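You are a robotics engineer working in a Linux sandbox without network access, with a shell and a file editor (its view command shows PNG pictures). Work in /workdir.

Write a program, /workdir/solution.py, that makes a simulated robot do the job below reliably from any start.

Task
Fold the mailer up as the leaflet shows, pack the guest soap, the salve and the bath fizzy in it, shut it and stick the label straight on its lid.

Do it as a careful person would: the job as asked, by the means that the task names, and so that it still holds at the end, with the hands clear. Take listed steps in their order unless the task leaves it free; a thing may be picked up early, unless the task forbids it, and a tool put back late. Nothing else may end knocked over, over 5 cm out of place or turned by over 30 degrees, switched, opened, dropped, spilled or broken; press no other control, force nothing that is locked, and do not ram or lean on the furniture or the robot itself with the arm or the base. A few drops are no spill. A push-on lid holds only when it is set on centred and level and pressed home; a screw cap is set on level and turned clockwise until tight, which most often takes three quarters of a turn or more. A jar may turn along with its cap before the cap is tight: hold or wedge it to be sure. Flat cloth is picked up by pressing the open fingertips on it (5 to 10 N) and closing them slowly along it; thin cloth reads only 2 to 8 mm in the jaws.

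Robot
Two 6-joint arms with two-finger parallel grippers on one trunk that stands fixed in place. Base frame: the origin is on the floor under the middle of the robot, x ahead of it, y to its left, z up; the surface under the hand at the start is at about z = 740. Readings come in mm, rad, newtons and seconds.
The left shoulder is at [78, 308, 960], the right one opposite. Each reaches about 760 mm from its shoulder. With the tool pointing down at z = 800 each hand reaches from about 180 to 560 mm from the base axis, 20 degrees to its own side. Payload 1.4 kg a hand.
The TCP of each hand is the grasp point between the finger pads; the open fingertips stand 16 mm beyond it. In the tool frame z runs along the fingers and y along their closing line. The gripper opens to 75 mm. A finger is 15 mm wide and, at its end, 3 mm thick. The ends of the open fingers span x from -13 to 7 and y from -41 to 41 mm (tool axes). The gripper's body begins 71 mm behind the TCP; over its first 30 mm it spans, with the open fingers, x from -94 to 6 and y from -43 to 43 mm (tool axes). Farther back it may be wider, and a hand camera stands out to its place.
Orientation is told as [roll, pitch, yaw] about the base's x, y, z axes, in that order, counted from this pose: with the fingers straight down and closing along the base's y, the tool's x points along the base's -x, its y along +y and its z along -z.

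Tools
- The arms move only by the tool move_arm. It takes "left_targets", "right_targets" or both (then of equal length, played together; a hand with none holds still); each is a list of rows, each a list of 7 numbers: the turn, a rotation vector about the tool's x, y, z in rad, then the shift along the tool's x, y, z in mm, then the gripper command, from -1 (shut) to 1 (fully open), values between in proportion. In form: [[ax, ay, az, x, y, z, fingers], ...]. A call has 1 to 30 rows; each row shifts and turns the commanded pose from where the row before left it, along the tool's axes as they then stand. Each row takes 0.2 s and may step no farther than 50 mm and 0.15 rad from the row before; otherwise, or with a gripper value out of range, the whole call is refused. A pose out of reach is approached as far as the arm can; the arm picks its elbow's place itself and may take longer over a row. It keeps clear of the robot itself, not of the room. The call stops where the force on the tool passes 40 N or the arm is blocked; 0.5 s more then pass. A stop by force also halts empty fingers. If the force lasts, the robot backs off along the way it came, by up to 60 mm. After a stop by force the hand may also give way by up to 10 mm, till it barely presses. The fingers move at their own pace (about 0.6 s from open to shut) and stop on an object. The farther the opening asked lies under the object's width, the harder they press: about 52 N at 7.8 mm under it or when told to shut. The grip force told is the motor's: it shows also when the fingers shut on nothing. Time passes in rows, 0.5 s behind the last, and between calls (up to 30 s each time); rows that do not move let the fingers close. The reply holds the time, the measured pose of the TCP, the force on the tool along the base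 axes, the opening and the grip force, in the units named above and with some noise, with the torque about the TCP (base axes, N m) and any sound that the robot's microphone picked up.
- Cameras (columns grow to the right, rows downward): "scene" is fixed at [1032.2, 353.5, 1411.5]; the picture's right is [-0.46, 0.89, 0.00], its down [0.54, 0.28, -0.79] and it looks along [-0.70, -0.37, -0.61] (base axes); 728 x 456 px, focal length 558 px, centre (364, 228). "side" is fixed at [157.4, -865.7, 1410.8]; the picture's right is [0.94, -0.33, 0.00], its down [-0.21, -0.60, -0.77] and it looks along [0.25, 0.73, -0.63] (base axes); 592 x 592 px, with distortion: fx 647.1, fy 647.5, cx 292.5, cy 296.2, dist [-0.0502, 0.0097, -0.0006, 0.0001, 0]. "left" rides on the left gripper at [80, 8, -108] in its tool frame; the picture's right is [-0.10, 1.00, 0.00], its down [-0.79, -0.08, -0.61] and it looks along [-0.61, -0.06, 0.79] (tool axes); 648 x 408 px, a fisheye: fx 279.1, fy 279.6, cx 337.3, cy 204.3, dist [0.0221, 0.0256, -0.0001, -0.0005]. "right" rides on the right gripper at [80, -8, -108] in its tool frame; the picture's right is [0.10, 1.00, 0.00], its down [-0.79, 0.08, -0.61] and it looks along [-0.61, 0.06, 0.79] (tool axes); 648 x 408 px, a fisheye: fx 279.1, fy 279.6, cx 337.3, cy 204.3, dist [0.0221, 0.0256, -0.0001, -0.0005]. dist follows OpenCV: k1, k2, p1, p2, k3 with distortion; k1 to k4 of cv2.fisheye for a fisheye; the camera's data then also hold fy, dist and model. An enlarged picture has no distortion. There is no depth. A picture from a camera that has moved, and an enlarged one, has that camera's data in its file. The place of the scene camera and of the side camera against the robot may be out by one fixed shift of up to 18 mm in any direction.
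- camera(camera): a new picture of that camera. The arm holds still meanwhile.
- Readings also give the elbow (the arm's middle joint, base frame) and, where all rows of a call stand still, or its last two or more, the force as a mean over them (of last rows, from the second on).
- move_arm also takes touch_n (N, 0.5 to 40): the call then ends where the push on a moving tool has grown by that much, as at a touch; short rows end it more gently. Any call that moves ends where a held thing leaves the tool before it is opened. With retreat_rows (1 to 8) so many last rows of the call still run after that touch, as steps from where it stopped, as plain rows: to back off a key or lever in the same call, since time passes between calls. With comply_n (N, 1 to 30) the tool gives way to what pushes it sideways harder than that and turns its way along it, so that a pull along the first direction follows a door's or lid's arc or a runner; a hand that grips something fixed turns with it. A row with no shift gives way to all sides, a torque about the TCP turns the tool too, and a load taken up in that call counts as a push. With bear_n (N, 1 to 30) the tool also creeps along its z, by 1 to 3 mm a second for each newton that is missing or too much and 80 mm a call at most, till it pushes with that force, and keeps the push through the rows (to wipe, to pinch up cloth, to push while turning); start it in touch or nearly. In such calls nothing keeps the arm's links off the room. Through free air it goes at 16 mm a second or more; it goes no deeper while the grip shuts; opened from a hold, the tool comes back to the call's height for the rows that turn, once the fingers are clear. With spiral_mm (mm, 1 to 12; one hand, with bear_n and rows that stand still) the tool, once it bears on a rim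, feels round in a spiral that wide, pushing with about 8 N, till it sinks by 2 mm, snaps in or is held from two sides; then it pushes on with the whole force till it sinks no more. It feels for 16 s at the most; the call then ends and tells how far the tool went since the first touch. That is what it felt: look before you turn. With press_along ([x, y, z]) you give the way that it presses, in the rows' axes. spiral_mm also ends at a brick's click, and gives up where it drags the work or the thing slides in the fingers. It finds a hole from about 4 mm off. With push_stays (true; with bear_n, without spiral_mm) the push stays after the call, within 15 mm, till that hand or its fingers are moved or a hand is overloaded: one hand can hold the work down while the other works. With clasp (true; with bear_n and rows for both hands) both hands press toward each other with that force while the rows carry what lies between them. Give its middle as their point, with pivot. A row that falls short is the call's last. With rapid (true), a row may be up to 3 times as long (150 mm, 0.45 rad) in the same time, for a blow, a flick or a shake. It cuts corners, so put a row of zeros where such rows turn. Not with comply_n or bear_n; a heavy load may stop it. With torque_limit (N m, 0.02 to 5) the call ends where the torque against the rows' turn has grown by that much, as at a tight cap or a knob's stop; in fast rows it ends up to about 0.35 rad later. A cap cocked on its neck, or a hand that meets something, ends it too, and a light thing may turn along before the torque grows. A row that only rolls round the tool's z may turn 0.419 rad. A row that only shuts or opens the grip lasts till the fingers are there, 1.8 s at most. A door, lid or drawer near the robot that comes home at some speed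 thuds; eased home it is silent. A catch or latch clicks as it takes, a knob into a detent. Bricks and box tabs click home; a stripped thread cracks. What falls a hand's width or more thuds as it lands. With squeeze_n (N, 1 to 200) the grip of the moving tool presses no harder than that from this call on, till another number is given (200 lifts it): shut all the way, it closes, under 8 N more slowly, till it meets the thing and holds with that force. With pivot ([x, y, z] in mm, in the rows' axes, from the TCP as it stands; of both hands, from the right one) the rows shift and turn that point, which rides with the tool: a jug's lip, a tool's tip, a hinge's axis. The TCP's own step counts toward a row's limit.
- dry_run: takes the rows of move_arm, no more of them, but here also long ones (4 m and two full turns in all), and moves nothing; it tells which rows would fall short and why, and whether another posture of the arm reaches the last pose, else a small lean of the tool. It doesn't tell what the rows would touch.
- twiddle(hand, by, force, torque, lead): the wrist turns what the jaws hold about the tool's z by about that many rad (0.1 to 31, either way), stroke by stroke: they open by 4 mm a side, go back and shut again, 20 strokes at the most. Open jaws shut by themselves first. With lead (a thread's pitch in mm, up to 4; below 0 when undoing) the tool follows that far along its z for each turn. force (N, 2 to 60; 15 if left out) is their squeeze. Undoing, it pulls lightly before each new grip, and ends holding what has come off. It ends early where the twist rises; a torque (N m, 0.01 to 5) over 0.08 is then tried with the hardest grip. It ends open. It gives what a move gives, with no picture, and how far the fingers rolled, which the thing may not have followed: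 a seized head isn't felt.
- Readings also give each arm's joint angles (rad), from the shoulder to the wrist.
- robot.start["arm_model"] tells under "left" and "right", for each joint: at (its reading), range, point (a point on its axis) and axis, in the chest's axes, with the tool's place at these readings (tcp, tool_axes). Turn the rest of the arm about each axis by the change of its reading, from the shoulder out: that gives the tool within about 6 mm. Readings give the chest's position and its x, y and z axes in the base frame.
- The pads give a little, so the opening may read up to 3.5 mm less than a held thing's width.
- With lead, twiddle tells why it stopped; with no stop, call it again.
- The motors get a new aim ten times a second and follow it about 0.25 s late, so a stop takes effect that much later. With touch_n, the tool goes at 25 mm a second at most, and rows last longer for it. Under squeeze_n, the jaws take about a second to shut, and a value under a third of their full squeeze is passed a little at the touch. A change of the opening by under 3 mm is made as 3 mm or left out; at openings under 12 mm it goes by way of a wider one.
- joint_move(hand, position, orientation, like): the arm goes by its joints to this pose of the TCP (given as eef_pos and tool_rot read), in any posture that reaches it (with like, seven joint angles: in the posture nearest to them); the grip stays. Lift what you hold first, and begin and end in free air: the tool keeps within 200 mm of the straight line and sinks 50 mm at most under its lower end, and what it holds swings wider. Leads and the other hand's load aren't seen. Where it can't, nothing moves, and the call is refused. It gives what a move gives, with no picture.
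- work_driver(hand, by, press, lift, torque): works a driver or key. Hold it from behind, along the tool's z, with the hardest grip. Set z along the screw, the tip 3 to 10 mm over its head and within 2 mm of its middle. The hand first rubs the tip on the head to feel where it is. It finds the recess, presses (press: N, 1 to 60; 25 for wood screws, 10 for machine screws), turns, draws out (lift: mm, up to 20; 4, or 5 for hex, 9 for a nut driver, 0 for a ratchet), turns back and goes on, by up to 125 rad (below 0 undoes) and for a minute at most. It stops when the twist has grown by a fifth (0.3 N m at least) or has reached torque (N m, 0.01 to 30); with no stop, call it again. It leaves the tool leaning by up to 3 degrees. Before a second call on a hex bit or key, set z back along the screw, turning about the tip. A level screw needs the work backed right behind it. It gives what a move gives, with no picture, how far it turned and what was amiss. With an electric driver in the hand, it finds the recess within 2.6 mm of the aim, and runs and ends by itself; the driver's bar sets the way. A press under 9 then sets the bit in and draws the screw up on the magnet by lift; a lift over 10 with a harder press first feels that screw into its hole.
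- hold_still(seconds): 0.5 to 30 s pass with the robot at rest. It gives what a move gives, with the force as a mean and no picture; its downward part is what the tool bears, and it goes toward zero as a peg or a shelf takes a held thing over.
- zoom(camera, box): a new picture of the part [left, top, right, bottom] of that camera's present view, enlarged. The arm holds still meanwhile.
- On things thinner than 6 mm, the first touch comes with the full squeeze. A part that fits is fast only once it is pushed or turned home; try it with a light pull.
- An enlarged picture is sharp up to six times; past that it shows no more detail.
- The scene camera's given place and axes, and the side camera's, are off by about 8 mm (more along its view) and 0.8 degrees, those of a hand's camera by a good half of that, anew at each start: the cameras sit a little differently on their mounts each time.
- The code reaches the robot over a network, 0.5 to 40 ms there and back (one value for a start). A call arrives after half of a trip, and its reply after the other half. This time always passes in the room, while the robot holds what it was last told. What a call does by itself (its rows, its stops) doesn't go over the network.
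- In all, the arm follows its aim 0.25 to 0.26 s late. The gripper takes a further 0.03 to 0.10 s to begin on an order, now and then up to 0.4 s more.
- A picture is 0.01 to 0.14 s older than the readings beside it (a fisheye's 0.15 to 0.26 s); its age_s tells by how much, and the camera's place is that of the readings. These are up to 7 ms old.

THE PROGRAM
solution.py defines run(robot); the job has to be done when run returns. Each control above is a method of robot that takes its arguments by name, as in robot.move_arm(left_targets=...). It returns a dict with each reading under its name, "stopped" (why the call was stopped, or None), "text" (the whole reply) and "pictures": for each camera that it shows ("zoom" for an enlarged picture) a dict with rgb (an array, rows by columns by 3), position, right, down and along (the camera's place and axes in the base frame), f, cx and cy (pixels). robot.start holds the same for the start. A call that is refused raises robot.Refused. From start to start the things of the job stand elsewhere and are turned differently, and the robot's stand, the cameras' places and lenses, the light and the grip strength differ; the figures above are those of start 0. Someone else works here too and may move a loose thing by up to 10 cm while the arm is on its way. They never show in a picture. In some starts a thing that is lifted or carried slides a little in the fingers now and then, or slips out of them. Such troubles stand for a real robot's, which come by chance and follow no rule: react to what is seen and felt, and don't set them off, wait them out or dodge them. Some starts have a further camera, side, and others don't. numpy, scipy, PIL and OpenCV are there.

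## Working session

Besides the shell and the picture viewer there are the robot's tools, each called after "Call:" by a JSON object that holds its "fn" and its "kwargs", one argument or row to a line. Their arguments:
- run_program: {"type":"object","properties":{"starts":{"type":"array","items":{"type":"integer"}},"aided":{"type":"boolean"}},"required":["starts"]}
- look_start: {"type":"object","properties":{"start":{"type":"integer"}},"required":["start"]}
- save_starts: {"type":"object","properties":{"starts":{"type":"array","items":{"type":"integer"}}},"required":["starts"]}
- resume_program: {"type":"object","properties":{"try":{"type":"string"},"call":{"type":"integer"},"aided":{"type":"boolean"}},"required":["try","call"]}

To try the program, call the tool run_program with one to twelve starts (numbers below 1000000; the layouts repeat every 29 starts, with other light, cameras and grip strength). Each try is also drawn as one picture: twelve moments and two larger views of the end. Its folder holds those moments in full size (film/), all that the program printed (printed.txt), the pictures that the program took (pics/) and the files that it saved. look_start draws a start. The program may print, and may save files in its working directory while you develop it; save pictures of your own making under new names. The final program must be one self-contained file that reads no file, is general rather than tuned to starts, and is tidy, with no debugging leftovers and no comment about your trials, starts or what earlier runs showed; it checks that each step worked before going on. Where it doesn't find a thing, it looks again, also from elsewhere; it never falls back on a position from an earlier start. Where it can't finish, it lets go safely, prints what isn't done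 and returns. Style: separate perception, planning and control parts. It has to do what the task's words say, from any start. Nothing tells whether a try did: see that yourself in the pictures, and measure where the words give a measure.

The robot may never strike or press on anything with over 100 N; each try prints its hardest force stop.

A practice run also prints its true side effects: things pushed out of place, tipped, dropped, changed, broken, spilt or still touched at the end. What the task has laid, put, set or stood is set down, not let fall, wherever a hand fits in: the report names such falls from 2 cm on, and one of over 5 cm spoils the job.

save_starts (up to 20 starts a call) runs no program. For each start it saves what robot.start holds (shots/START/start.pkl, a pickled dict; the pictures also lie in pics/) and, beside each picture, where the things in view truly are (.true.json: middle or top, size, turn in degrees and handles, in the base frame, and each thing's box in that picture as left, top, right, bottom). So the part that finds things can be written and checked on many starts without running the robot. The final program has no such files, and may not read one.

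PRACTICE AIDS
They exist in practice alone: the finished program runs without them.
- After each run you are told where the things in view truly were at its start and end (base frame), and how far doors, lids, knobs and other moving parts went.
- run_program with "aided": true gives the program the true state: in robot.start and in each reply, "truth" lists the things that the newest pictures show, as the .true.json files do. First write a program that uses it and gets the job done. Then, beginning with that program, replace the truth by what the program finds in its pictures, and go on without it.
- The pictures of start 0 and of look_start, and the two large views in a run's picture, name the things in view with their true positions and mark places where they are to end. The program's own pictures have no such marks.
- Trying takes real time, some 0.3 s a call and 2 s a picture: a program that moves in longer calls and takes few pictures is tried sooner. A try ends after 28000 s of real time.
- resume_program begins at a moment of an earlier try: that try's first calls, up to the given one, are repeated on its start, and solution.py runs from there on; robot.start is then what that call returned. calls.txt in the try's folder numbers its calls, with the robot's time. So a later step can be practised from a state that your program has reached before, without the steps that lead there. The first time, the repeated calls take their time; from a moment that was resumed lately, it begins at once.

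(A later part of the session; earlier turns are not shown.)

Call:
{"fn": "resume_program", "kwargs": {
  "try": "106_start95",
  "call": 357,
  "aided": true
}}

```text
start 95: the program ran to its end; ended at 693 s after 103 calls; force stops 0; side effects: none; picture: runs/108_start95/film.png
truly, at the start (base frame, mm): mailer middle [267.0, -109.0, 741.0], turned -61.0 degrees; guest soap middle [313.0, 368.0, 757.0], turned 83.0 degrees; mailer inside top [270.0, -107.0, 743.0], turned -61.0 degrees; salve middle [376.0, 323.0, 756.0], turned 75.0 degrees; bath fizzy middle [434.0, 380.0, 756.0], turned -100.0 degrees; label middle [429.0, -409.0, 815.0], turned -63.0 degrees; mailer left lid wing middle [364.0, 67.0, 741.0], turned to 0.0 degrees (shut 90.0, open 0.0); mailer left back ear middle [283.0, 36.0, 741.0], turned to 0.0 degrees (shut 90.0, open 0.0); gift order tray middle [367.0, 358.0, 747.0], turned 80.0 degrees; mailer tuck flap middle [486.0, 11.0, 741.0], turned to -0.0 degrees (shut 90.0, open 0.0); mailer lid middle [416.0, -28.0, 741.0], turned to -0.0 degrees (shut 90.0, open 0.0); mailer left inner wall middle [175.0, 59.0, 741.0], turned to 0.0 degrees (shut 90.0, open 0.0); label feeder middle [463.0, -392.0, 777.0], turned -63.0 degrees; mailer left wall top middle [190.0, 31.0, 741.0], turned to 0.0 degrees (shut 90.0, open 0.0); mailer left outer wall middle [206.0, 2.0, 741.0], turned to -0.0 degrees (shut 90.0, open 0.0); mailer back wall middle [342.0, -68.0, 741.0], turned to -0.0 degrees (shut 90.0, open 0.0)
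truly, at the end (base frame, mm): mailer middle [358.0, -6.0, 741.0], turned -93.0 degrees; guest soap middle [357.0, -5.0, 755.0], turned -2.0 degrees; mailer inside top [362.0, -7.0, 743.0], turned -93.0 degrees; salve middle [367.0, 47.0, 754.0], turned 89.0 degrees; bath fizzy middle [362.0, -58.0, 754.0], turned 152.0 degrees; label middle [429.0, -409.0, 815.0], turned -63.0 degrees; gift order tray middle [368.0, 358.0, 747.0], turned 80.0 degrees; mailer right lid wing middle [411.0, -117.0, 855.0], turned to 3.9 degrees (shut 90.0, open 0.0); label feeder middle [463.0, -392.0, 777.0], turned -63.0 degrees; mailer right wall top middle [354.0, -102.0, 800.0], turned to 81.1 degrees (shut 90.0, open 0.0); mailer left lid wing middle [423.0, 99.0, 855.0], turned to 0.1 degrees (shut 90.0, open 0.0); mailer left wall top middle [363.0, 89.0, 800.0], turned to 81.2 degrees (shut 90.0, open 0.0); mailer right front ear middle [322.0, -100.0, 770.0], turned to 89.5 degrees (shut 90.0, open 0.0); mailer right outer wall middle [353.0, -105.0, 771.0], turned to 89.6 degrees (shut 90.0, open 0.0); mailer right inner wall middle [354.0, -98.0, 772.0], turned to 98.1 degrees (shut 90.0, open 0.0); mailer right back ear middle [386.0, -103.0, 770.0], turned to 89.5 degrees (shut 90.0, open 0.0)
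truly, parts that move: mailer left lid wing turns from 90 (shut) to 0 (open) degrees: 0 at the start, 0 to 0.1 on the way, 0.1 at the end; mailer left back ear turns from 90 (shut) to 0 (open) degrees: 0 at the start, -0.1 to 125.1 on the way, 89.5 at the end; mailer tuck flap turns from 90 (shut) to 0 (open) degrees: -0 at the start, -0 to 1.1 on the way, 0.7 at the end; mailer lid turns from 90 (shut) to 0 (open) degrees: -0 at the start, -1.8 to 5.6 on the way, -0.9 at the end; mailer left inner wall turns from 90 (shut) to 0 (open) degrees: 0 at the start, -1.3 to 109.3 on the way, 98 at the end; mailer left wall top turns from 90 (shut) to 0 (open) degrees: 0 at the start, -1.9 to 99.4 on the way, 81.2 at the end; mailer left outer wall turns from 90 (shut) to 0 (open) degrees: -0 at the start, -5.9 to 90.4 on the way, 89.6 at the end; mailer back wall turns from 90 (shut) to 0 (open) degrees: -0 at the start, -0 to 88.9 on the way, 88.9 at the end
```

```bash
cd /workdir && d=$(ls -d runs/108*); cat $d/log.txt | cut -c1-250; python tmp/mm.py 3 430 $d/p0*.png
```

```text
    fit guest soap 1.0,0.0,-1.0,0.0
    floor 2.1
    fit guest soap 1.5,0.0,0.5,0.0
   gap 47.8 13.9 [('guest soap', [313.0, 368.0, 757.0], 0), ('salve', [376.0, 323.0, 756.0], 0), ('bath fizzy', [434.0, 380.0, 756.0], 0)] 310.2,371.8,754.2 0.07,0.50,-0.87
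   gap 47.8 13.4 [('guest soap', [310.0, 368.0, 840.0], 0), ('salve', [376.0, 323.0, 756.0], 0), ('bath fizzy', [434.0, 380.0, 756.0], 0)]
#378   observe set_down left 358,-10,-93 moved 1,-0,0    0.7s
#380 t581 set_down L(-2,4,12) F(-0,0,1) g47.8 | back=89 | off -1,1,-1 z0 tilt0
#382 t585 set_down L(-2,3,95) F(0,1,-4) g57.8 |  | off -1,1,-1 z0 tilt0
    fit salve 1.0,0.0,0.0,0.0
    floor 2.6
    fit salve -1.0,-1.0,0.0,0.0
   gap 47.2 8.8 [('guest soap', [357.0, -5.0, 755.0], 0), ('salve', [375.0, 324.0, 756.0], 0), ('bath fizzy', [434.0, 380.0, 756.0], 0)] 373.4,326.4,753.6 -0.00,0.00,-1.00
   !![395] stopped in row 8 (left hand): the held thing left the tool; the commanded pose is now the measured one
   gap 27.8 0.0 [('guest soap', [357.0, -5.0, 755.0], 0), ('salve', [371.0, 326.0, 756.0], 0), ('bath fizzy', [434.0, 380.0, 756.0], 0)]
    find_goods {'bath fizzy': '435,377,0', 'salve': '372,322,0'} 0.4s
    find_goods {'bath fizzy': '434,378,0', 'salve': '370,324,0'} 0.1s
    fit salve 2.0,-3.0,0.0,0.0
    floor 1.4
    fit salve 0.0,0.0,0.0,0.0
   gap 47.2 8.0 [('guest soap', [357.0, -5.0, 755.0], 0), ('salve', [372.0, 325.0, 756.0], 0), ('bath fizzy', [434.0, 380.0, 756.0], 0)] 370.1,325.7,753.0 0.00,0.00,-1.00
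   gap 47.2 8.1 [('guest soap', [357.0, -5.0, 755.0], 0), ('salve', [371.0, 326.0, 839.0], 0), ('bath fizzy', [434.0, 380.0, 756.0], 0)]
#428   observe set_down left 358,-10,-93 moved -0,0,-0    0.7s
#430 t646 set_down L(-55,6,16) F(1,-1,2) g47.2 |  | off -1,1,-1 z0 tilt0
#432 t650 set_down L(-55,6,99) F(-4,-5,-0) g58.2 |  | off -1,1,-1 z0 tilt0
    fit bath fizzy 1.0,-1.0,0.0,0.0
    floor 3.3
    fit bath fizzy 1.5,0.0,0.0,0.0
   gap 47.0 12.0 [('guest soap', [357.0, -5.0, 755.0], 0), ('salve', [367.0, 47.0, 754.0], 0), ('bath fizzy', [435.0, 380.0, 756.0], 0)] 435.1,380.8,752.6 0.33,0.09,-0.94
   gap 47.0 12.1 [('guest soap', [357.0, -5.0, 755.0], 0), ('salve', [367.0, 47.0, 754.0], 0), ('bath fizzy', [433.0, 379.0, 839.0], 0)]
#454   observe set_down left 358,-10,-93 moved -0,-0,0    0.7s
#456 t684 set_down L(52,6,14) F(-3,-3,1) g47.0 |  | off -1,1,-1 z0 tilt0
#458 t688 set_down L(53,6,97) F(2,2,-2) g57.9 |  | off -1,1,-1 z0 tilt0
===== fold_flaps call 460
FINISHED
```

View /workdir/tmp/m.png

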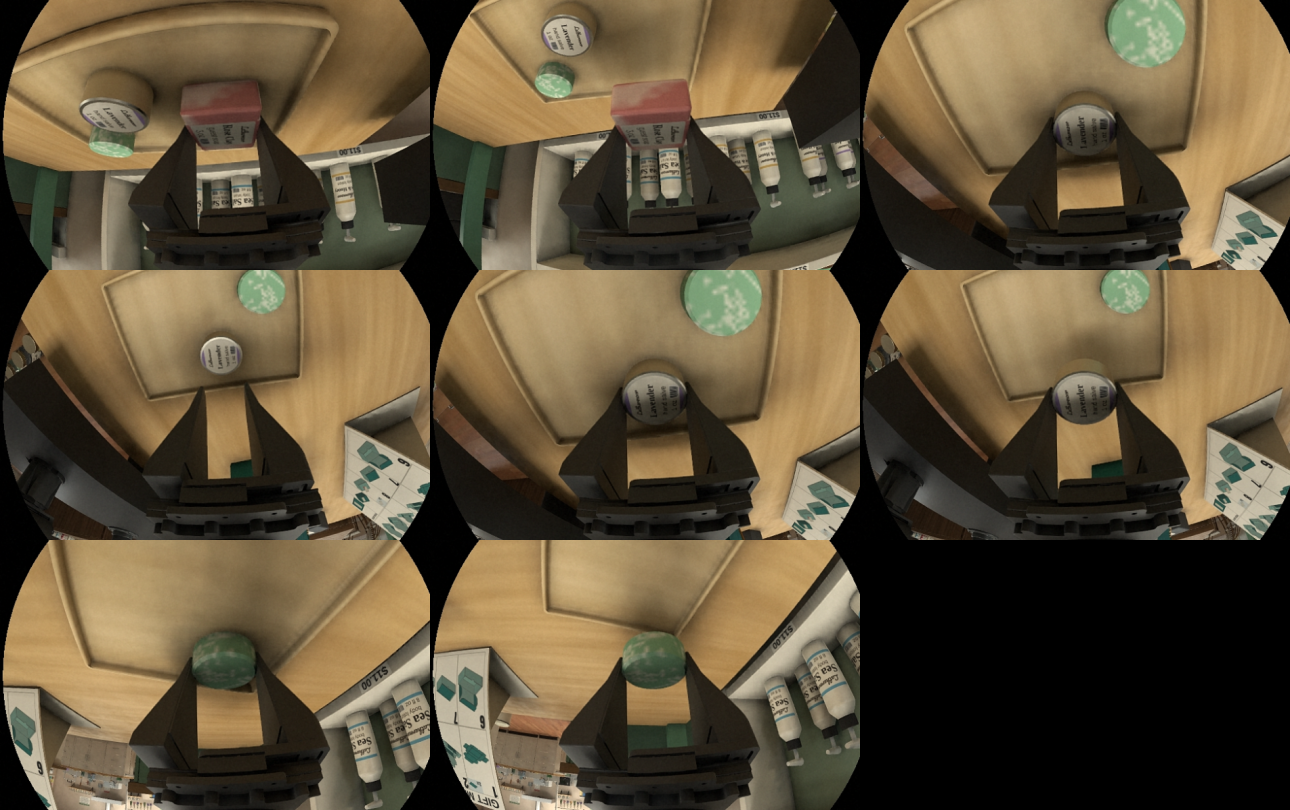

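```bash
cd /workdir && cat > tmp/e.py <<'E'
from rep import *
rep('src/60_job.py','''        return pitch if self.holds("left", GOOD_WIDTH, 5) else None
''','''        if self.holds("left", GOOD_WIDTH, 5):
            return pitch
        if self.has_load():
            with contextlib.suppress(Blocked):
                rig.move({"left": [(pose((0, 0, 4)) @ tip, 0.0)]}, 40)
            self.let_go("left", 70)
        return None

    def has_load(self):
        """Whether a good is in the left hand at all, if only askew."""
        return self.holds("left", GOOD_WIDTH, 30)
''','''        if not self.holds("left", GOOD_WIDTH, 5):
            return False
''','''        if not self.has_load():
            return False
''','arrived = self.holds("left", GOOD_WIDTH, 5)','arrived = self.has_load()')
E
PYTHONPATH=. python tmp/e.py; ./lg.sh 107 104 stick_label | grep -v plan_label;  ./lg.sh 107 96 stick_label | grep -v plan_label; cat src/47_pack.py
```

```text
===== stick_label call 558
    find_label {'label': '415,-524,-58'}
    find_label {'label': '416,-524,-57'}
#574 face_label_hand R(88,-82,86) F(-1,1,-3) g0.0 | off -2,11,4
#580   observe face_label_hand None 397,-27,-85 moved -1,12,4   
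#587 face_label_hand R(90,-82,86) F(0,0,-4) g0.0 | lid=90 | off -3,11,5
#593   observe face_label_hand None 407,-24,-80 moved -2,11,5   
    sight_thing 0.3,-0.4,-0.6
#597 peel_label R(511,-105,160) F(-2,0,-2) g0.2 
    fit loose label -1.5,4.1,-2.6,0.0
#613 stick_label R(25,-8,111) F(-2,0,3) g0.2 
#614 stick_label R(26,-29,73) F(3,-1,3) g0.2 | off -1,1,-1
#616 stick_label L(17,29,61) F(-6,-5,12) g0.0 | off -1,1,-1
#617 stick_label R(27,-65,66) F(-1,1,-3) g12.1 | lid=91 | off -1,1,-1
#618 stick_label R(47,-63,98) F(-1,1,-6) g12.1 | off -1,1,-1
#622 stick_label L(21,-29,73) F(5,7,-3) g0.0 | off -1,1,-1
#623 stick_label L(20,-29,113) F(0,0,-4) g0.0 | off -1,1,-1
===== check_label call 625
#631   observe check_label right 408,-24,-81 moved 0,1,-1   
    fit loose label 1.5,9.8,1.5,0.0
===== end call 635
FINISHED
===== stick_label call 528
    find_label {'label': '340,-443,-102'}
    find_label {'label': '340,-443,-103'}
    sight_thing -1.0,-0.3,-0.2
#541 peel_label R(420,-43,160) F(1,0,-3) g0.3 | off 0,1,-1
    fit loose label -1.5,1.5,-4.1,-0.0
#556 stick_label R(14,7,128) F(0,0,2) g0.3 
#557 stick_label R(16,-32,74) F(2,0,4) g0.3 
#559 stick_label L(23,28,66) F(0,3,11) g0.0 | off 0,-1,1
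#560 stick_label R(15,-65,69) F(-6,2,-3) g12.2 | off 0,-1,1
#561 stick_label R(35,-66,99) F(-7,1,-2) g12.2 | off 0,-1,1
#565 stick_label L(21,-29,73) F(-2,-3,-1) g0.0 | off 0,-1,1
#566 stick_label L(21,-30,112) F(0,0,-4) g0.0 | off 0,-1,1
===== check_label call 568
#574   observe check_label right 374,-14,-92 moved 1,-2,1   
    fit loose label -1.9,-2.6,4.5,0.0
===== end call 578
FINISHED
LABEL_SPOT = pose((21, 1, 60))


def holding_label(tilt, slant, heading, opening=0.0):
    """Fingers round the near end of a label that lies at the origin; they bend that end up by `tilt`."""
    spot = np.array([slant / 4, -33, 0])
    flat = Waypoint(spot, heading, (0, -90), opening)
    return flat.but(pose=turn_about((0, -22, 0), RIGHTWARD, -tilt) @ turn_about(spot, -DOWN, slant) @ flat.pose)


def hanging_label(hold):
    """The frame of the held label, which droops a little, in that of the fingertips."""
    return moved(inverse(holding_label(6, *hold[1:]).pose), 0, 0, 0, -6.5, -14)


def label_balls(hold):
    """Balls round the held label's free end, in the frame of the fingertips."""
    return [(*apply(hanging_label(hold), (x, 40, 0)), 10) for x in (-25, 0, 25)]


def label_aim(slip):
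    """Where to aim a label that has slid in the fingers; a slip within the measuring error counts less."""
    change = place_of(slip)
    return moved(LABEL_SPOT, *change * np.clip((change / (14, 14, 7)) ** 2, (0.3, 0.6, 0), 1))


def plan_label(room, label, box):
    """The room (mm) that the right arm has, and its holds on the label at the feeder and on the lid."""
    def room_to_take(hold):
        return min(room.margin("right", label @ step.pose) for step in take_label(hold)[:3:2])

    def room_to_lay(hold):
        stroke = placed(LABEL_SPOT, leave_label(lay_label(hold)[-1]))[1:]
        over_lid = box_distance(finger_edges(stroke[0].pose, stroke[0].opening), 0, (98, 57, 60)).min()
        return min(14 + 3 * over_lid, *(room.margin("right", box @ step.pose) for step in stroke))

    def best_hold(room_to, turn):
        return max((min(22, room_to((tilt, *turn))) - tilt / 4, (tilt, *turn)) for tilt in range(24, 55, 6))

    options = [(best_hold(room_to_take, turn), best_hold(room_to_lay, turn))
               for turn in itertools.product(range(-40, 41, 10), (0, 180))]
    (first, take), (second, lay) = max(options, key=lambda holds: holds[0][0] + holds[1][0] - abs(holds[0][1][1]) / 20)
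    return min(first + take[0] / 4, second + lay[0] / 4), take, lay


def take_label(hold):
    around = holding_label(*hold, 28).but((0, 3, -5))
    pinch = holding_label(*hold).but((0, 4, 2))
    return [around.but((0, -35, 8)), around, pinch, pinch, pinch.but((0, 0, 25)), pinch.but((0, -5, 75))]


def lay_label(hold):
    """The hanging label's far end meets the lid first, and the rest is rolled down from there."""
    pinch = holding_label(*hold)
    origin = pinch.but(-pinch.pose[:3, 3] * (0, 1, 1))
    stroke = [origin.but((-1, 47 - 77.5 * cosd(slope), 77.5 * sind(slope))) for slope in np.linspace(hold[0] + 16, 9, 6)]
    return [stroke[0].but((0, 0, 25)), *stroke]


def leave_label(pinch):
    apart = pinch.but(opening=12)
    return [apart, apart, apart.but((0, -32, 0))]


def dab(y):
    """The left hand's fingertips press the label down at one spot."""
    touch = Waypoint(apply(LABEL_SPOT, (0, y, 0)) * (-1, 1, 1), -10, (44, 16)).against(DOWN)
    return [touch.but((0, 0, 10)), touch.but(force=10 * DOWN), touch.but(force=10 * DOWN), touch.but((0, 0, 10))]


def nudge():
    """A push on the end of the front wall turns the shut box a little."""
    touch = Waypoint((85, -62, 30), 0, (10, -20))
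    return [touch.but(shift) for shift in ((0, -20, 60), (0, -15, 0), (0, 25, 0), (0, -10, 0), (0, -20, 60))]
```

```bash
cd /workdir
python build.py exp/all.py
```

```text
(no output)
```

Call:
{"fn": "run_program", "kwargs": {
  "starts": [94,97,101,116,117,118,119,120,121,122,123,124],
  "aided": true
}}

```text
start 94: the program ran to its end; ended at 921 s after 586 calls; force stops 0; side effects: none; picture: runs/109_start94/film.png
truly, at the start (base frame, mm): mailer middle [421.0, -42.0, 741.0], turned -95.0 degrees; guest soap middle [693.0, 312.0, 757.0], turned -30.0 degrees; mailer inside top [425.0, -43.0, 743.0], turned -95.0 degrees; salve middle [627.0, 271.0, 756.0], turned -38.0 degrees; bath fizzy middle [657.0, 196.0, 756.0], turned 147.0 degrees; label middle [602.0, -473.0, 815.0], turned -65.0 degrees; body lotion bottle middle [299.0, 616.0, 842.0], turned 0.0 degrees; body lotion bottle middle [182.0, 611.0, 842.0], turned 1.0 degrees; mailer right front ear middle [328.0, -155.0, 741.0], turned to -0.0 degrees (shut 90.0, open 0.0); mailer front wall middle [337.0, -36.0, 741.0], turned to 0.0 degrees (shut 90.0, open 0.0); mailer right outer wall middle [411.0, -170.0, 741.0], turned to -0.0 degrees (shut 90.0, open 0.0); mailer right wall top middle [409.0, -202.0, 741.0], turned to 0.0 degrees (shut 90.0, open 0.0); body wash bottle middle [299.0, 618.0, 1155.0], turned 3.0 degrees; body wash bottle middle [183.0, 619.0, 1155.0], turned 0.0 degrees; body lotion bottle middle [359.0, 656.0, 842.0], turned 7.0 degrees; body lotion bottle middle [417.0, 614.0, 842.0], turned 1.0 degrees
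truly, at the end (base frame, mm): mailer middle [386.0, 4.0, 741.0], turned -92.0 degrees; label middle [383.0, -16.0, 799.0], turned -89.0 degrees; mailer right wall top middle [383.0, -91.0, 800.0], turned to 81.3 degrees (shut 90.0, open 0.0); mailer left wall top middle [389.0, 100.0, 800.0], turned to 80.9 degrees (shut 90.0, open 0.0); mailer right outer wall middle [383.0, -94.0, 771.0], turned to 89.6 degrees (shut 90.0, open 0.0); mailer right inner wall middle [383.0, -87.0, 772.0], turned to 97.9 degrees (shut 90.0, open 0.0); mailer right lid wing middle [383.0, -82.0, 776.0], turned to 91.2 degrees (shut 90.0, open 0.0); mailer left outer wall middle [389.0, 103.0, 771.0], turned to 89.6 degrees (shut 90.0, open 0.0); mailer right back ear middle [414.0, -92.0, 769.0], turned to 89.5 degrees (shut 90.0, open 0.0); mailer left inner wall middle [389.0, 96.0, 772.0], turned to 98.4 degrees (shut 90.0, open 0.0); mailer left lid wing middle [389.0, 91.0, 776.0], turned to 89.6 degrees (shut 90.0, open 0.0); body wash bottle middle [299.0, 618.0, 1155.0], turned 3.0 degrees; body lotion bottle middle [299.0, 616.0, 842.0], turned 0.0 degrees; body wash bottle middle [183.0, 619.0, 1155.0], turned 0.0 degrees; body lotion bottle middle [182.0, 611.0, 842.0], turned 1.0 degrees; body wash bottle middle [418.0, 618.0, 1155.0], turned -3.0 degrees
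truly, parts that move: mailer right front ear turns from 90 (shut) to 0 (open) degrees: -0 at the start, -0 to 155.1 on the way, 89.5 at the end; mailer front wall turns from 90 (shut) to 0 (open) degrees: 0 at the start, 0 to 98.9 on the way, 89.2 at the end; mailer right outer wall turns from 90 (shut) to 0 (open) degrees: -0 at the start, -3.8 to 90.4 on the way, 89.6 at the end; mailer right wall top turns from 90 (shut) to 0 (open) degrees: 0 at the start, -1.3 to 99.3 on the way, 81.3 at the end; mailer right inner wall turns from 90 (shut) to 0 (open) degrees: 0 at the start, -0.8 to 109.2 on the way, 97.9 at the end; mailer left inner wall turns from 90 (shut) to 0 (open) degrees: 0 at the start, -0.3 to 109.1 on the way, 98.4 at the end; mailer left front ear turns from 90 (shut) to 0 (open) degrees: -0 at the start, -0.9 to 149.9 on the way, 89.5 at the end; mailer left wall top turns from 90 (shut) to 0 (open) degrees: 0 at the start, -1.6 to 99.4 on the way, 80.9 at the end

start 97: the program ran to its end; ended at 1013 s after 662 calls; force stops 0; side effects: none; picture: runs/109_start97/film.png
truly, at the start (base frame, mm): mailer middle [268.0, -75.0, 741.0], turned -61.0 degrees; guest soap middle [346.0, 281.0, 757.0], turned 123.0 degrees; mailer inside top [271.0, -73.0, 743.0], turned -61.0 degrees; salve middle [423.0, 288.0, 756.0], turned 115.0 degrees; bath fizzy middle [430.0, 369.0, 756.0], turned -60.0 degrees; label middle [373.0, -353.0, 815.0], turned -110.0 degrees; label feeder middle [409.0, -366.0, 777.0], turned -110.0 degrees; mailer left lid wing middle [365.0, 102.0, 741.0], turned to 0.0 degrees (shut 90.0, open 0.0); gift order tray middle [393.0, 309.0, 747.0], turned 120.0 degrees; mailer left back ear middle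 [284.0, 70.0, 741.0], turned to 0.0 degrees (shut 90.0, open 0.0); mailer left inner wall middle [175.0, 92.0, 741.0], turned to 0.0 degrees (shut 90.0, open 0.0); mailer left wall top middle [191.0, 65.0, 741.0], turned to 0.0 degrees (shut 90.0, open 0.0); mailer lid middle [416.0, 6.0, 741.0], turned to -0.0 degrees (shut 90.0, open 0.0); mailer tuck flap middle [486.0, 45.0, 741.0], turned to -0.0 degrees (shut 90.0, open 0.0); mailer left outer wall middle [206.0, 36.0, 741.0], turned to -0.0 degrees (shut 90.0, open 0.0); mailer back wall middle [343.0, -34.0, 741.0], turned to -0.0 degrees (shut 90.0, open 0.0)
truly, at the end (base frame, mm): label middle [391.0, -22.0, 799.0], turned -88.0 degrees; label feeder middle [410.0, -367.0, 777.0], turned -109.0 degrees; gift order tray middle [393.0, 312.0, 747.0], turned 119.0 degrees; mailer right wall top middle [388.0, -98.0, 800.0], turned to 79.8 degrees (shut 90.0, open 0.0); mailer left wall top middle [386.0, 92.0, 800.0], turned to 80.4 degrees (shut 90.0, open 0.0); mailer right outer wall middle [388.0, -102.0, 771.0], turned to 89.6 degrees (shut 90.0, open 0.0); mailer right inner wall middle [388.0, -95.0, 772.0], turned to 99.4 degrees (shut 90.0, open 0.0); mailer right lid wing middle [388.0, -90.0, 776.0], turned to 91.7 degrees (shut 90.0, open 0.0); mailer left front ear middle [354.0, 92.0, 770.0], turned to 89.5 degrees (shut 90.0, open 0.0); mailer left outer wall middle [386.0, 95.0, 771.0], turned to 89.6 degrees (shut 90.0, open 0.0); mailer left inner wall middle [386.0, 88.0, 772.0], turned to 98.8 degrees (shut 90.0, open 0.0); mailer left lid wing middle [387.0, 84.0, 776.0], turned to 89.0 degrees (shut 90.0, open 0.0); mailer lid middle [388.0, -3.0, 797.0], turned to 91.1 degrees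 (shut 90.0, open 0.0); mailer front wall middle [330.0, -4.0, 770.0], turned to 89.2 degrees (shut 90.0, open 0.0); mailer tuck flap middle [333.0, -4.0, 769.0], turned to 88.5 degrees (shut 90.0, open 0.0); body lotion bottle middle [267.0, 664.0, 842.0], turned 1.0 degrees
truly, parts that move: mailer left lid wing turns from 90 (shut) to 0 (open) degrees: 0 at the start, 0 to 157.8 on the way, 89 at the end; mailer left back ear turns from 90 (shut) to 0 (open) degrees: 0 at the start, -1.5 to 129.2 on the way, 89.5 at the end; mailer left inner wall turns from 90 (shut) to 0 (open) degrees: 0 at the start, -1.4 to 108.9 on the way, 98.8 at the end; mailer left wall top turns from 90 (shut) to 0 (open) degrees: 0 at the start, -2 to 99.1 on the way, 80.4 at the end; mailer lid turns from 90 (shut) to 0 (open) degrees: -0 at the start, -9.2 to 91.1 on the way, 91.1 at the end; mailer tuck flap turns from 90 (shut) to 0 (open) degrees: -0 at the start, -0.3 to 144.4 on the way, 88.5 at the end; mailer left outer wall turns from 90 (shut) to 0 (open) degrees: -0 at the start, -6.3 to 90.4 on the way, 89.6 at the end; mailer back wall turns from 90 (shut) to 0 (open) degrees: -0 at the start, -0 to 91.3 on the way, 91.3 at the end

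start 101: the program ran to its end; ended at 867 s after 578 calls; force stops 0; side effects: none; picture: runs/109_start101/film.png
truly, at the start (base frame, mm): mailer middle [417.0, -109.0, 741.0], turned -101.0 degrees; guest soap middle [441.0, 313.0, 757.0], turned 26.0 degrees; mailer inside top [421.0, -110.0, 743.0], turned -101.0 degrees; salve middle [438.0, 236.0, 756.0], turned 18.0 degrees; bath fizzy middle [517.0, 218.0, 756.0], turned -157.0 degrees; label middle [548.0, -496.0, 815.0], turned -74.0 degrees; body lotion bottle middle [299.0, 616.0, 842.0], turned 0.0 degrees; body lotion bottle middle [182.0, 611.0, 842.0], turned 1.0 degrees; body wash bottle middle [299.0, 618.0, 1155.0], turned 3.0 degrees; body lotion bottle middle [417.0, 614.0, 842.0], turned 1.0 degrees; mailer front wall middle [333.0, -93.0, 741.0], turned to 0.0 degrees (shut 90.0, open 0.0); body lotion bottle middle [359.0, 656.0, 842.0], turned 7.0 degrees; body wash bottle middle [183.0, 619.0, 1155.0], turned 0.0 degrees; body lotion bottle middle [124.0, 656.0, 842.0], turned 5.0 degrees; body wash bottle middle [241.0, 663.0, 1155.0], turned 1.0 degrees; mailer right front ear middle [312.0, -211.0, 741.0], turned to -0.0 degrees (shut 90.0, open 0.0)
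truly, at the end (base frame, mm): mailer middle [383.0, -10.0, 741.0], turned -91.0 degrees; label middle [386.0, -33.0, 799.0], turned -91.0 degrees; mailer right wall top middle [381.0, -105.0, 800.0], turned to 81.1 degrees (shut 90.0, open 0.0); gift order tray middle [463.0, 263.0, 747.0], turned 23.0 degrees; mailer right front ear middle [349.0, -105.0, 770.0], turned to 89.5 degrees (shut 90.0, open 0.0); mailer left wall top middle [384.0, 85.0, 800.0], turned to 80.6 degrees (shut 90.0, open 0.0); mailer right outer wall middle [381.0, -109.0, 771.0], turned to 89.6 degrees (shut 90.0, open 0.0); mailer right inner wall middle [381.0, -101.0, 772.0], turned to 98.1 degrees (shut 90.0, open 0.0); mailer right lid wing middle [382.0, -97.0, 776.0], turned to 91.3 degrees (shut 90.0, open 0.0); mailer left front ear middle [352.0, 86.0, 770.0], turned to 89.5 degrees (shut 90.0, open 0.0); mailer left outer wall middle [384.0, 88.0, 771.0], turned to 89.6 degrees (shut 90.0, open 0.0); mailer left inner wall middle [384.0, 81.0, 772.0], turned to 98.6 degrees (shut 90.0, open 0.0); mailer left lid wing middle [384.0, 77.0, 776.0], turned to 89.0 degrees (shut 90.0, open 0.0); body lotion bottle middle [299.0, 616.0, 842.0], turned 0.0 degrees; body wash bottle middle [299.0, 618.0, 1155.0], turned 3.0 degrees; body lotion bottle middle [182.0, 611.0, 842.0], turned 1.0 degrees
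truly, parts that move: mailer front wall turns from 90 (shut) to 0 (open) degrees: 0 at the start, 0 to 97.1 on the way, 89.1 at the end; mailer right front ear turns from 90 (shut) to 0 (open) degrees: -0 at the start, -0 to 155.5 on the way, 89.5 at the end; mailer right inner wall turns from 90 (shut) to 0 (open) degrees: 0 at the start, -1.2 to 109.2 on the way, 98.1 at the end; mailer right wall top turns from 90 (shut) to 0 (open) degrees: 0 at the start, -1.8 to 99.3 on the way, 81.1 at the end; mailer right outer wall turns from 90 (shut) to 0 (open) degrees: -0 at the start, -5.5 to 90.4 on the way, 89.6 at the end; mailer right back ear turns from 90 (shut) to 0 (open) degrees: 0 at the start, 0 to 136.2 on the way, 89.5 at the end; mailer left front ear turns from 90 (shut) to 0 (open) degrees: -0 at the start, -0 to 140 on the way, 89.5 at the end; mailer left outer wall turns from 90 (shut) to 0 (open) degrees: -0 at the start, -6.7 to 90.4 on the way, 89.6 at the end

start 116: the program ran to its end; ended at 932 s after 631 calls; force stops 0; side effects: none; picture: runs/109_start116/film.png
truly, at the start (base frame, mm): mailer middle [312.0, -195.0, 741.0], turned -70.0 degrees; guest soap middle [507.0, 251.0, 757.0], turned 5.0 degrees; mailer inside top [316.0, -193.0, 743.0], turned -70.0 degrees; salve middle [477.0, 180.0, 756.0], turned -3.0 degrees; bath fizzy middle [545.0, 135.0, 756.0], turned -178.0 degrees; label middle [348.0, -520.0, 815.0], turned -123.0 degrees; body lotion bottle middle [267.0, 564.0, 842.0], turned 1.0 degrees; body lotion bottle middle [384.0, 561.0, 842.0], turned -2.0 degrees; body lotion bottle middle [327.0, 606.0, 842.0], turned 4.0 degrees; body wash bottle middle [268.0, 568.0, 1155.0], turned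 -3.0 degrees; body lotion bottle middle [149.0, 566.0, 842.0], turned 0.0 degrees; body lotion bottle middle [210.0, 606.0, 842.0], turned 7.0 degrees; mailer front wall middle [232.0, -223.0, 741.0], turned to 0.0 degrees (shut 90.0, open 0.0); mailer right outer wall middle [355.0, -315.0, 741.0], turned to -0.0 degrees (shut 90.0, open 0.0); mailer back wall middle [393.0, -166.0, 741.0], turned to -0.0 degrees (shut 90.0, open 0.0); body wash bottle middle [385.0, 572.0, 1155.0], turned 0.0 degrees
truly, at the end (base frame, mm): mailer middle [398.0, -29.0, 741.0], turned -88.0 degrees; label middle [402.0, -49.0, 799.0], turned -87.0 degrees; mailer right wall top middle [400.0, -124.0, 800.0], turned to 81.5 degrees (shut 90.0, open 0.0); mailer right front ear middle [368.0, -125.0, 770.0], turned to 89.5 degrees (shut 90.0, open 0.0); mailer right outer wall middle [400.0, -127.0, 771.0], turned to 89.6 degrees (shut 90.0, open 0.0); mailer right inner wall middle [400.0, -120.0, 772.0], turned to 97.7 degrees (shut 90.0, open 0.0); mailer right lid wing middle [400.0, -115.0, 776.0], turned to 91.2 degrees (shut 90.0, open 0.0); body lotion bottle middle [267.0, 564.0, 842.0], turned 1.0 degrees; body wash bottle middle [268.0, 568.0, 1155.0], turned -3.0 degrees; body lotion bottle middle [384.0, 561.0, 842.0], turned -2.0 degrees; label feeder middle [380.0, -540.0, 777.0], turned -123.0 degrees; mailer left wall top middle [395.0, 66.0, 800.0], turned to 82.4 degrees (shut 90.0, open 0.0); body lotion bottle middle [327.0, 606.0, 842.0], turned 4.0 degrees; body lotion bottle middle [149.0, 566.0, 842.0], turned 0.0 degrees; body wash bottle middle [149.0, 567.0, 1155.0], turned 3.0 degrees; mailer left front ear middle [363.0, 65.0, 770.0], turned to 89.5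 degrees (shut 90.0, open 0.0)
truly, parts that move: mailer front wall turns from 90 (shut) to 0 (open) degrees: 0 at the start, 0 to 97.4 on the way, 89.1 at the end; mailer right outer wall turns from 90 (shut) to 0 (open) degrees: -0 at the start, -6.2 to 90.4 on the way, 89.6 at the end; mailer back wall turns from 90 (shut) to 0 (open) degrees: -0 at the start, -0 to 92.5 on the way, 91.3 at the end; mailer right front ear turns from 90 (shut) to 0 (open) degrees: -0 at the start, -0 to 154.6 on the way, 89.5 at the end; mailer right wall top turns from 90 (shut) to 0 (open) degrees: 0 at the start, -1.7 to 99 on the way, 81.5 at the end; mailer right inner wall turns from 90 (shut) to 0 (open) degrees: 0 at the start, -1.2 to 110.4 on the way, 97.7 at the end; mailer right back ear turns from 90 (shut) to 0 (open) degrees: 0 at the start, 0 to 135.5 on the way, 89.5 at the end; mailer left outer wall turns from 90 (shut) to 0 (open) degrees: -0 at the start, -3.7 to 90.4 on the way, 89.6 at the end

start 117: the program ran to its end; ended at 907 s after 595 calls; force stops 0; side effects: none; picture: runs/109_start117/film.png
truly, at the start (base frame, mm): mailer middle [418.0, -62.0, 741.0], turned -76.0 degrees; guest soap middle [462.0, 316.0, 757.0], turned 133.0 degrees; mailer inside top [422.0, -61.0, 743.0], turned -76.0 degrees; salve middle [537.0, 336.0, 756.0], turned 125.0 degrees; bath fizzy middle [530.0, 417.0, 756.0], turned -50.0 degrees; label middle [507.0, -433.0, 815.0], turned -101.0 degrees; mailer front wall middle [335.0, -82.0, 741.0], turned to 0.0 degrees (shut 90.0, open 0.0); mailer left inner wall middle [373.0, 124.0, 741.0], turned to 0.0 degrees (shut 90.0, open 0.0); mailer left wall top middle [381.0, 93.0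, 741.0], turned to 0.0 degrees (shut 90.0, open 0.0); mailer left outer wall middle [388.0, 62.0, 741.0], turned to -0.0 degrees (shut 90.0, open 0.0); mailer left front ear middle [308.0, 35.0, 741.0], turned to -0.0 degrees (shut 90.0, open 0.0); mailer right front ear middle [365.0, -198.0, 741.0], turned to -0.0 degrees (shut 90.0, open 0.0); mailer left back ear middle [472.0, 74.0, 741.0], turned to 0.0 degrees (shut 90.0, open 0.0); mailer right outer wall middle [448.0, -186.0, 741.0], turned to -0.0 degrees (shut 90.0, open 0.0); mailer back wall middle [502.0, -42.0, 741.0], turned to -0.0 degrees (shut 90.0, open 0.0); mailer right wall top middle [456.0, -217.0, 741.0], turned to 0.0 degrees (shut 90.0, open 0.0)
truly, at the end (base frame, mm): mailer middle [383.0, -1.0, 741.0], turned -90.0 degrees; label middle [381.0, -27.0, 799.0], turned -90.0 degrees; mailer left wall top middle [383.0, 94.0, 800.0], turned to 80.4 degrees (shut 90.0, open 0.0); mailer right wall top middle [382.0, -97.0, 800.0], turned to 80.6 degrees (shut 90.0, open 0.0); mailer left front ear middle [351.0, 94.0, 770.0], turned to 89.5 degrees (shut 90.0, open 0.0); mailer left outer wall middle [383.0, 97.0, 771.0], turned to 89.6 degrees (shut 90.0, open 0.0); mailer right front ear middle [350.0, -96.0, 770.0], turned to 89.5 degrees (shut 90.0, open 0.0); mailer left inner wall middle [383.0, 90.0, 772.0], turned to 98.8 degrees (shut 90.0, open 0.0); mailer left lid wing middle [384.0, 86.0, 776.0], turned to 89.5 degrees (shut 90.0, open 0.0); mailer right outer wall middle [382.0, -100.0, 771.0], turned to 89.6 degrees (shut 90.0, open 0.0); mailer right inner wall middle [382.0, -93.0, 772.0], turned to 98.6 degrees (shut 90.0, open 0.0); mailer right lid wing middle [383.0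, -88.0, 776.0], turned to 89.7 degrees (shut 90.0, open 0.0); gift order tray middle [504.0, 352.0, 747.0], turned 130.0 degrees; label feeder middle [544.0, -441.0, 777.0], turned -101.0 degrees; mailer lid middle [383.0, -1.0, 797.0], turned to 91.1 degrees (shut 90.0, open 0.0); mailer front wall middle [326.0, -1.0, 770.0], turned to 89.2 degrees (shut 90.0, open 0.0)
truly, parts that move: mailer front wall turns from 90 (shut) to 0 (open) degrees: 0 at the start, 0 to 96.1 on the way, 89.2 at the end; mailer left inner wall turns from 90 (shut) to 0 (open) degrees: 0 at the start, -0.5 to 110.2 on the way, 98.8 at the end; mailer left wall top turns from 90 (shut) to 0 (open) degrees: 0 at the start, -1 to 99.3 on the way, 80.4 at the end; mailer left outer wall turns from 90 (shut) to 0 (open) degrees: -0 at the start, -3.6 to 90.4 on the way, 89.6 at the end; mailer left front ear turns from 90 (shut) to 0 (open) degrees: -0 at the start, -0 to 148.4 on the way, 89.5 at the end; mailer right front ear turns from 90 (shut) to 0 (open) degrees: -0 at the start, -0 to 150.3 on the way, 89.5 at the end; mailer left back ear turns from 90 (shut) to 0 (open) degrees: 0 at the start, -0.1 to 134 on the way, 89.5 at the end; mailer right outer wall turns from 90 (shut) to 0 (open) degrees: -0 at the start, -5.2 to 90.4 on the way, 89.6 at the end

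start 118: the program ran to its end; ended at 919 s after 611 calls; force stops 0; side effects: none; picture: runs/109_start118/film.png
truly, at the start (base frame, mm): mailer middle [387.0, -167.0, 741.0], turned -59.0 degrees; guest soap middle [347.0, 208.0, 757.0], turned 61.0 degrees; mailer inside top [390.0, -165.0, 743.0], turned -59.0 degrees; salve middle [388.0, 142.0, 756.0], turned 53.0 degrees; bath fizzy middle [463.0, 173.0, 756.0], turned -122.0 degrees; label middle [478.0, -509.0, 815.0], turned -128.0 degrees; mailer front wall middle [314.0, -211.0, 741.0], turned to 0.0 degrees (shut 90.0, open 0.0); mailer right front ear middle [377.0, -313.0, 741.0], turned to -0.0 degrees (shut 90.0, open 0.0); mailer left front ear middle [252.0, -108.0, 741.0], turned to -0.0 degrees (shut 90.0, open 0.0); mailer right outer wall middle [453.0, -276.0, 741.0], turned to -0.0 degrees (shut 90.0, open 0.0); mailer left inner wall middle [287.0, -3.0, 741.0], turned to 0.0 degrees (shut 90.0, open 0.0); mailer back wall middle [460.0, -122.0, 741.0], turned to -0.0 degrees (shut 90.0, open 0.0); mailer left outer wall middle [320.0, -58.0, 741.0], turned to -0.0 degrees (shut 90.0, open 0.0); mailer right wall top middle [470.0, -303.0, 741.0], turned to 0.0 degrees (shut 90.0, open 0.0); mailer left wall top middle [303.0, -30.0, 741.0], turned to 0.0 degrees (shut 90.0, open 0.0); mailer right back ear middle [521.0, -225.0, 741.0], turned to 0.0 degrees (shut 90.0, open 0.0)
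truly, at the end (base frame, mm): mailer middle [391.0, -72.0, 741.0], turned -83.0 degrees; label middle [395.0, -94.0, 799.0], turned -81.0 degrees; mailer right wall top middle [403.0, -167.0, 800.0], turned to 82.5 degrees (shut 90.0, open 0.0); body lotion bottle middle [317.0, 514.0, 842.0], turned 1.0 degrees; mailer right outer wall middle [403.0, -170.0, 771.0], turned to 89.6 degrees (shut 90.0, open 0.0); mailer right lid wing middle [402.0, -158.0, 776.0], turned to 91.0 degrees (shut 90.0, open 0.0); mailer right inner wall middle [403.0, -163.0, 772.0], turned to 96.8 degrees (shut 90.0, open 0.0); body lotion bottle middle [199.0, 516.0, 842.0], turned 0.0 degrees; gift order tray middle [393.0, 178.0, 747.0], turned 58.0 degrees; mailer right back ear middle [434.0, -163.0, 769.0], turned to 89.5 degrees (shut 90.0, open 0.0); body lotion bottle middle [434.0, 511.0, 842.0], turned -2.0 degrees; body lotion bottle middle [260.0, 556.0, 842.0], turned 7.0 degrees; body wash bottle middle [435.0, 522.0, 1155.0], turned 0.0 degrees; body lotion bottle middle [377.0, 556.0, 842.0], turned 4.0 degrees; mailer front wall middle [335.0, -79.0, 770.0], turned to 89.2 degrees (shut 90.0, open 0.0); mailer tuck flap middle [338.0, -79.0, 769.0], turned to 88.5 degrees (shut 90.0, open 0.0)
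truly, parts that move: mailer front wall turns from 90 (shut) to 0 (open) degrees: 0 at the start, 0 to 98.8 on the way, 89.2 at the end; mailer right front ear turns from 90 (shut) to 0 (open) degrees: -0 at the start, -0 to 155.8 on the way, 89.5 at the end; mailer left front ear turns from 90 (shut) to 0 (open) degrees: -0 at the start, -0 to 144.8 on the way, 89.5 at the end; mailer right outer wall turns from 90 (shut) to 0 (open) degrees: -0 at the start, -6 to 90.4 on the way, 89.6 at the end; mailer left inner wall turns from 90 (shut) to 0 (open) degrees: 0 at the start, -0.9 to 109.4 on the way, 97.5 at the end; mailer back wall turns from 90 (shut) to 0 (open) degrees: -0 at the start, -0 to 91.3 on the way, 91.3 at the end; mailer left outer wall turns from 90 (shut) to 0 (open) degrees: -0 at the start, -4.4 to 90.4 on the way, 89.6 at the end; mailer right wall top turns from 90 (shut) to 0 (open) degrees: 0 at the start, -1.8 to 98.8 on the way, 82.5 at the end

start 119: the program ran to its end; ended at 898 s after 577 calls; force stops 0; side effects: none; picture: runs/109_start119/film.png
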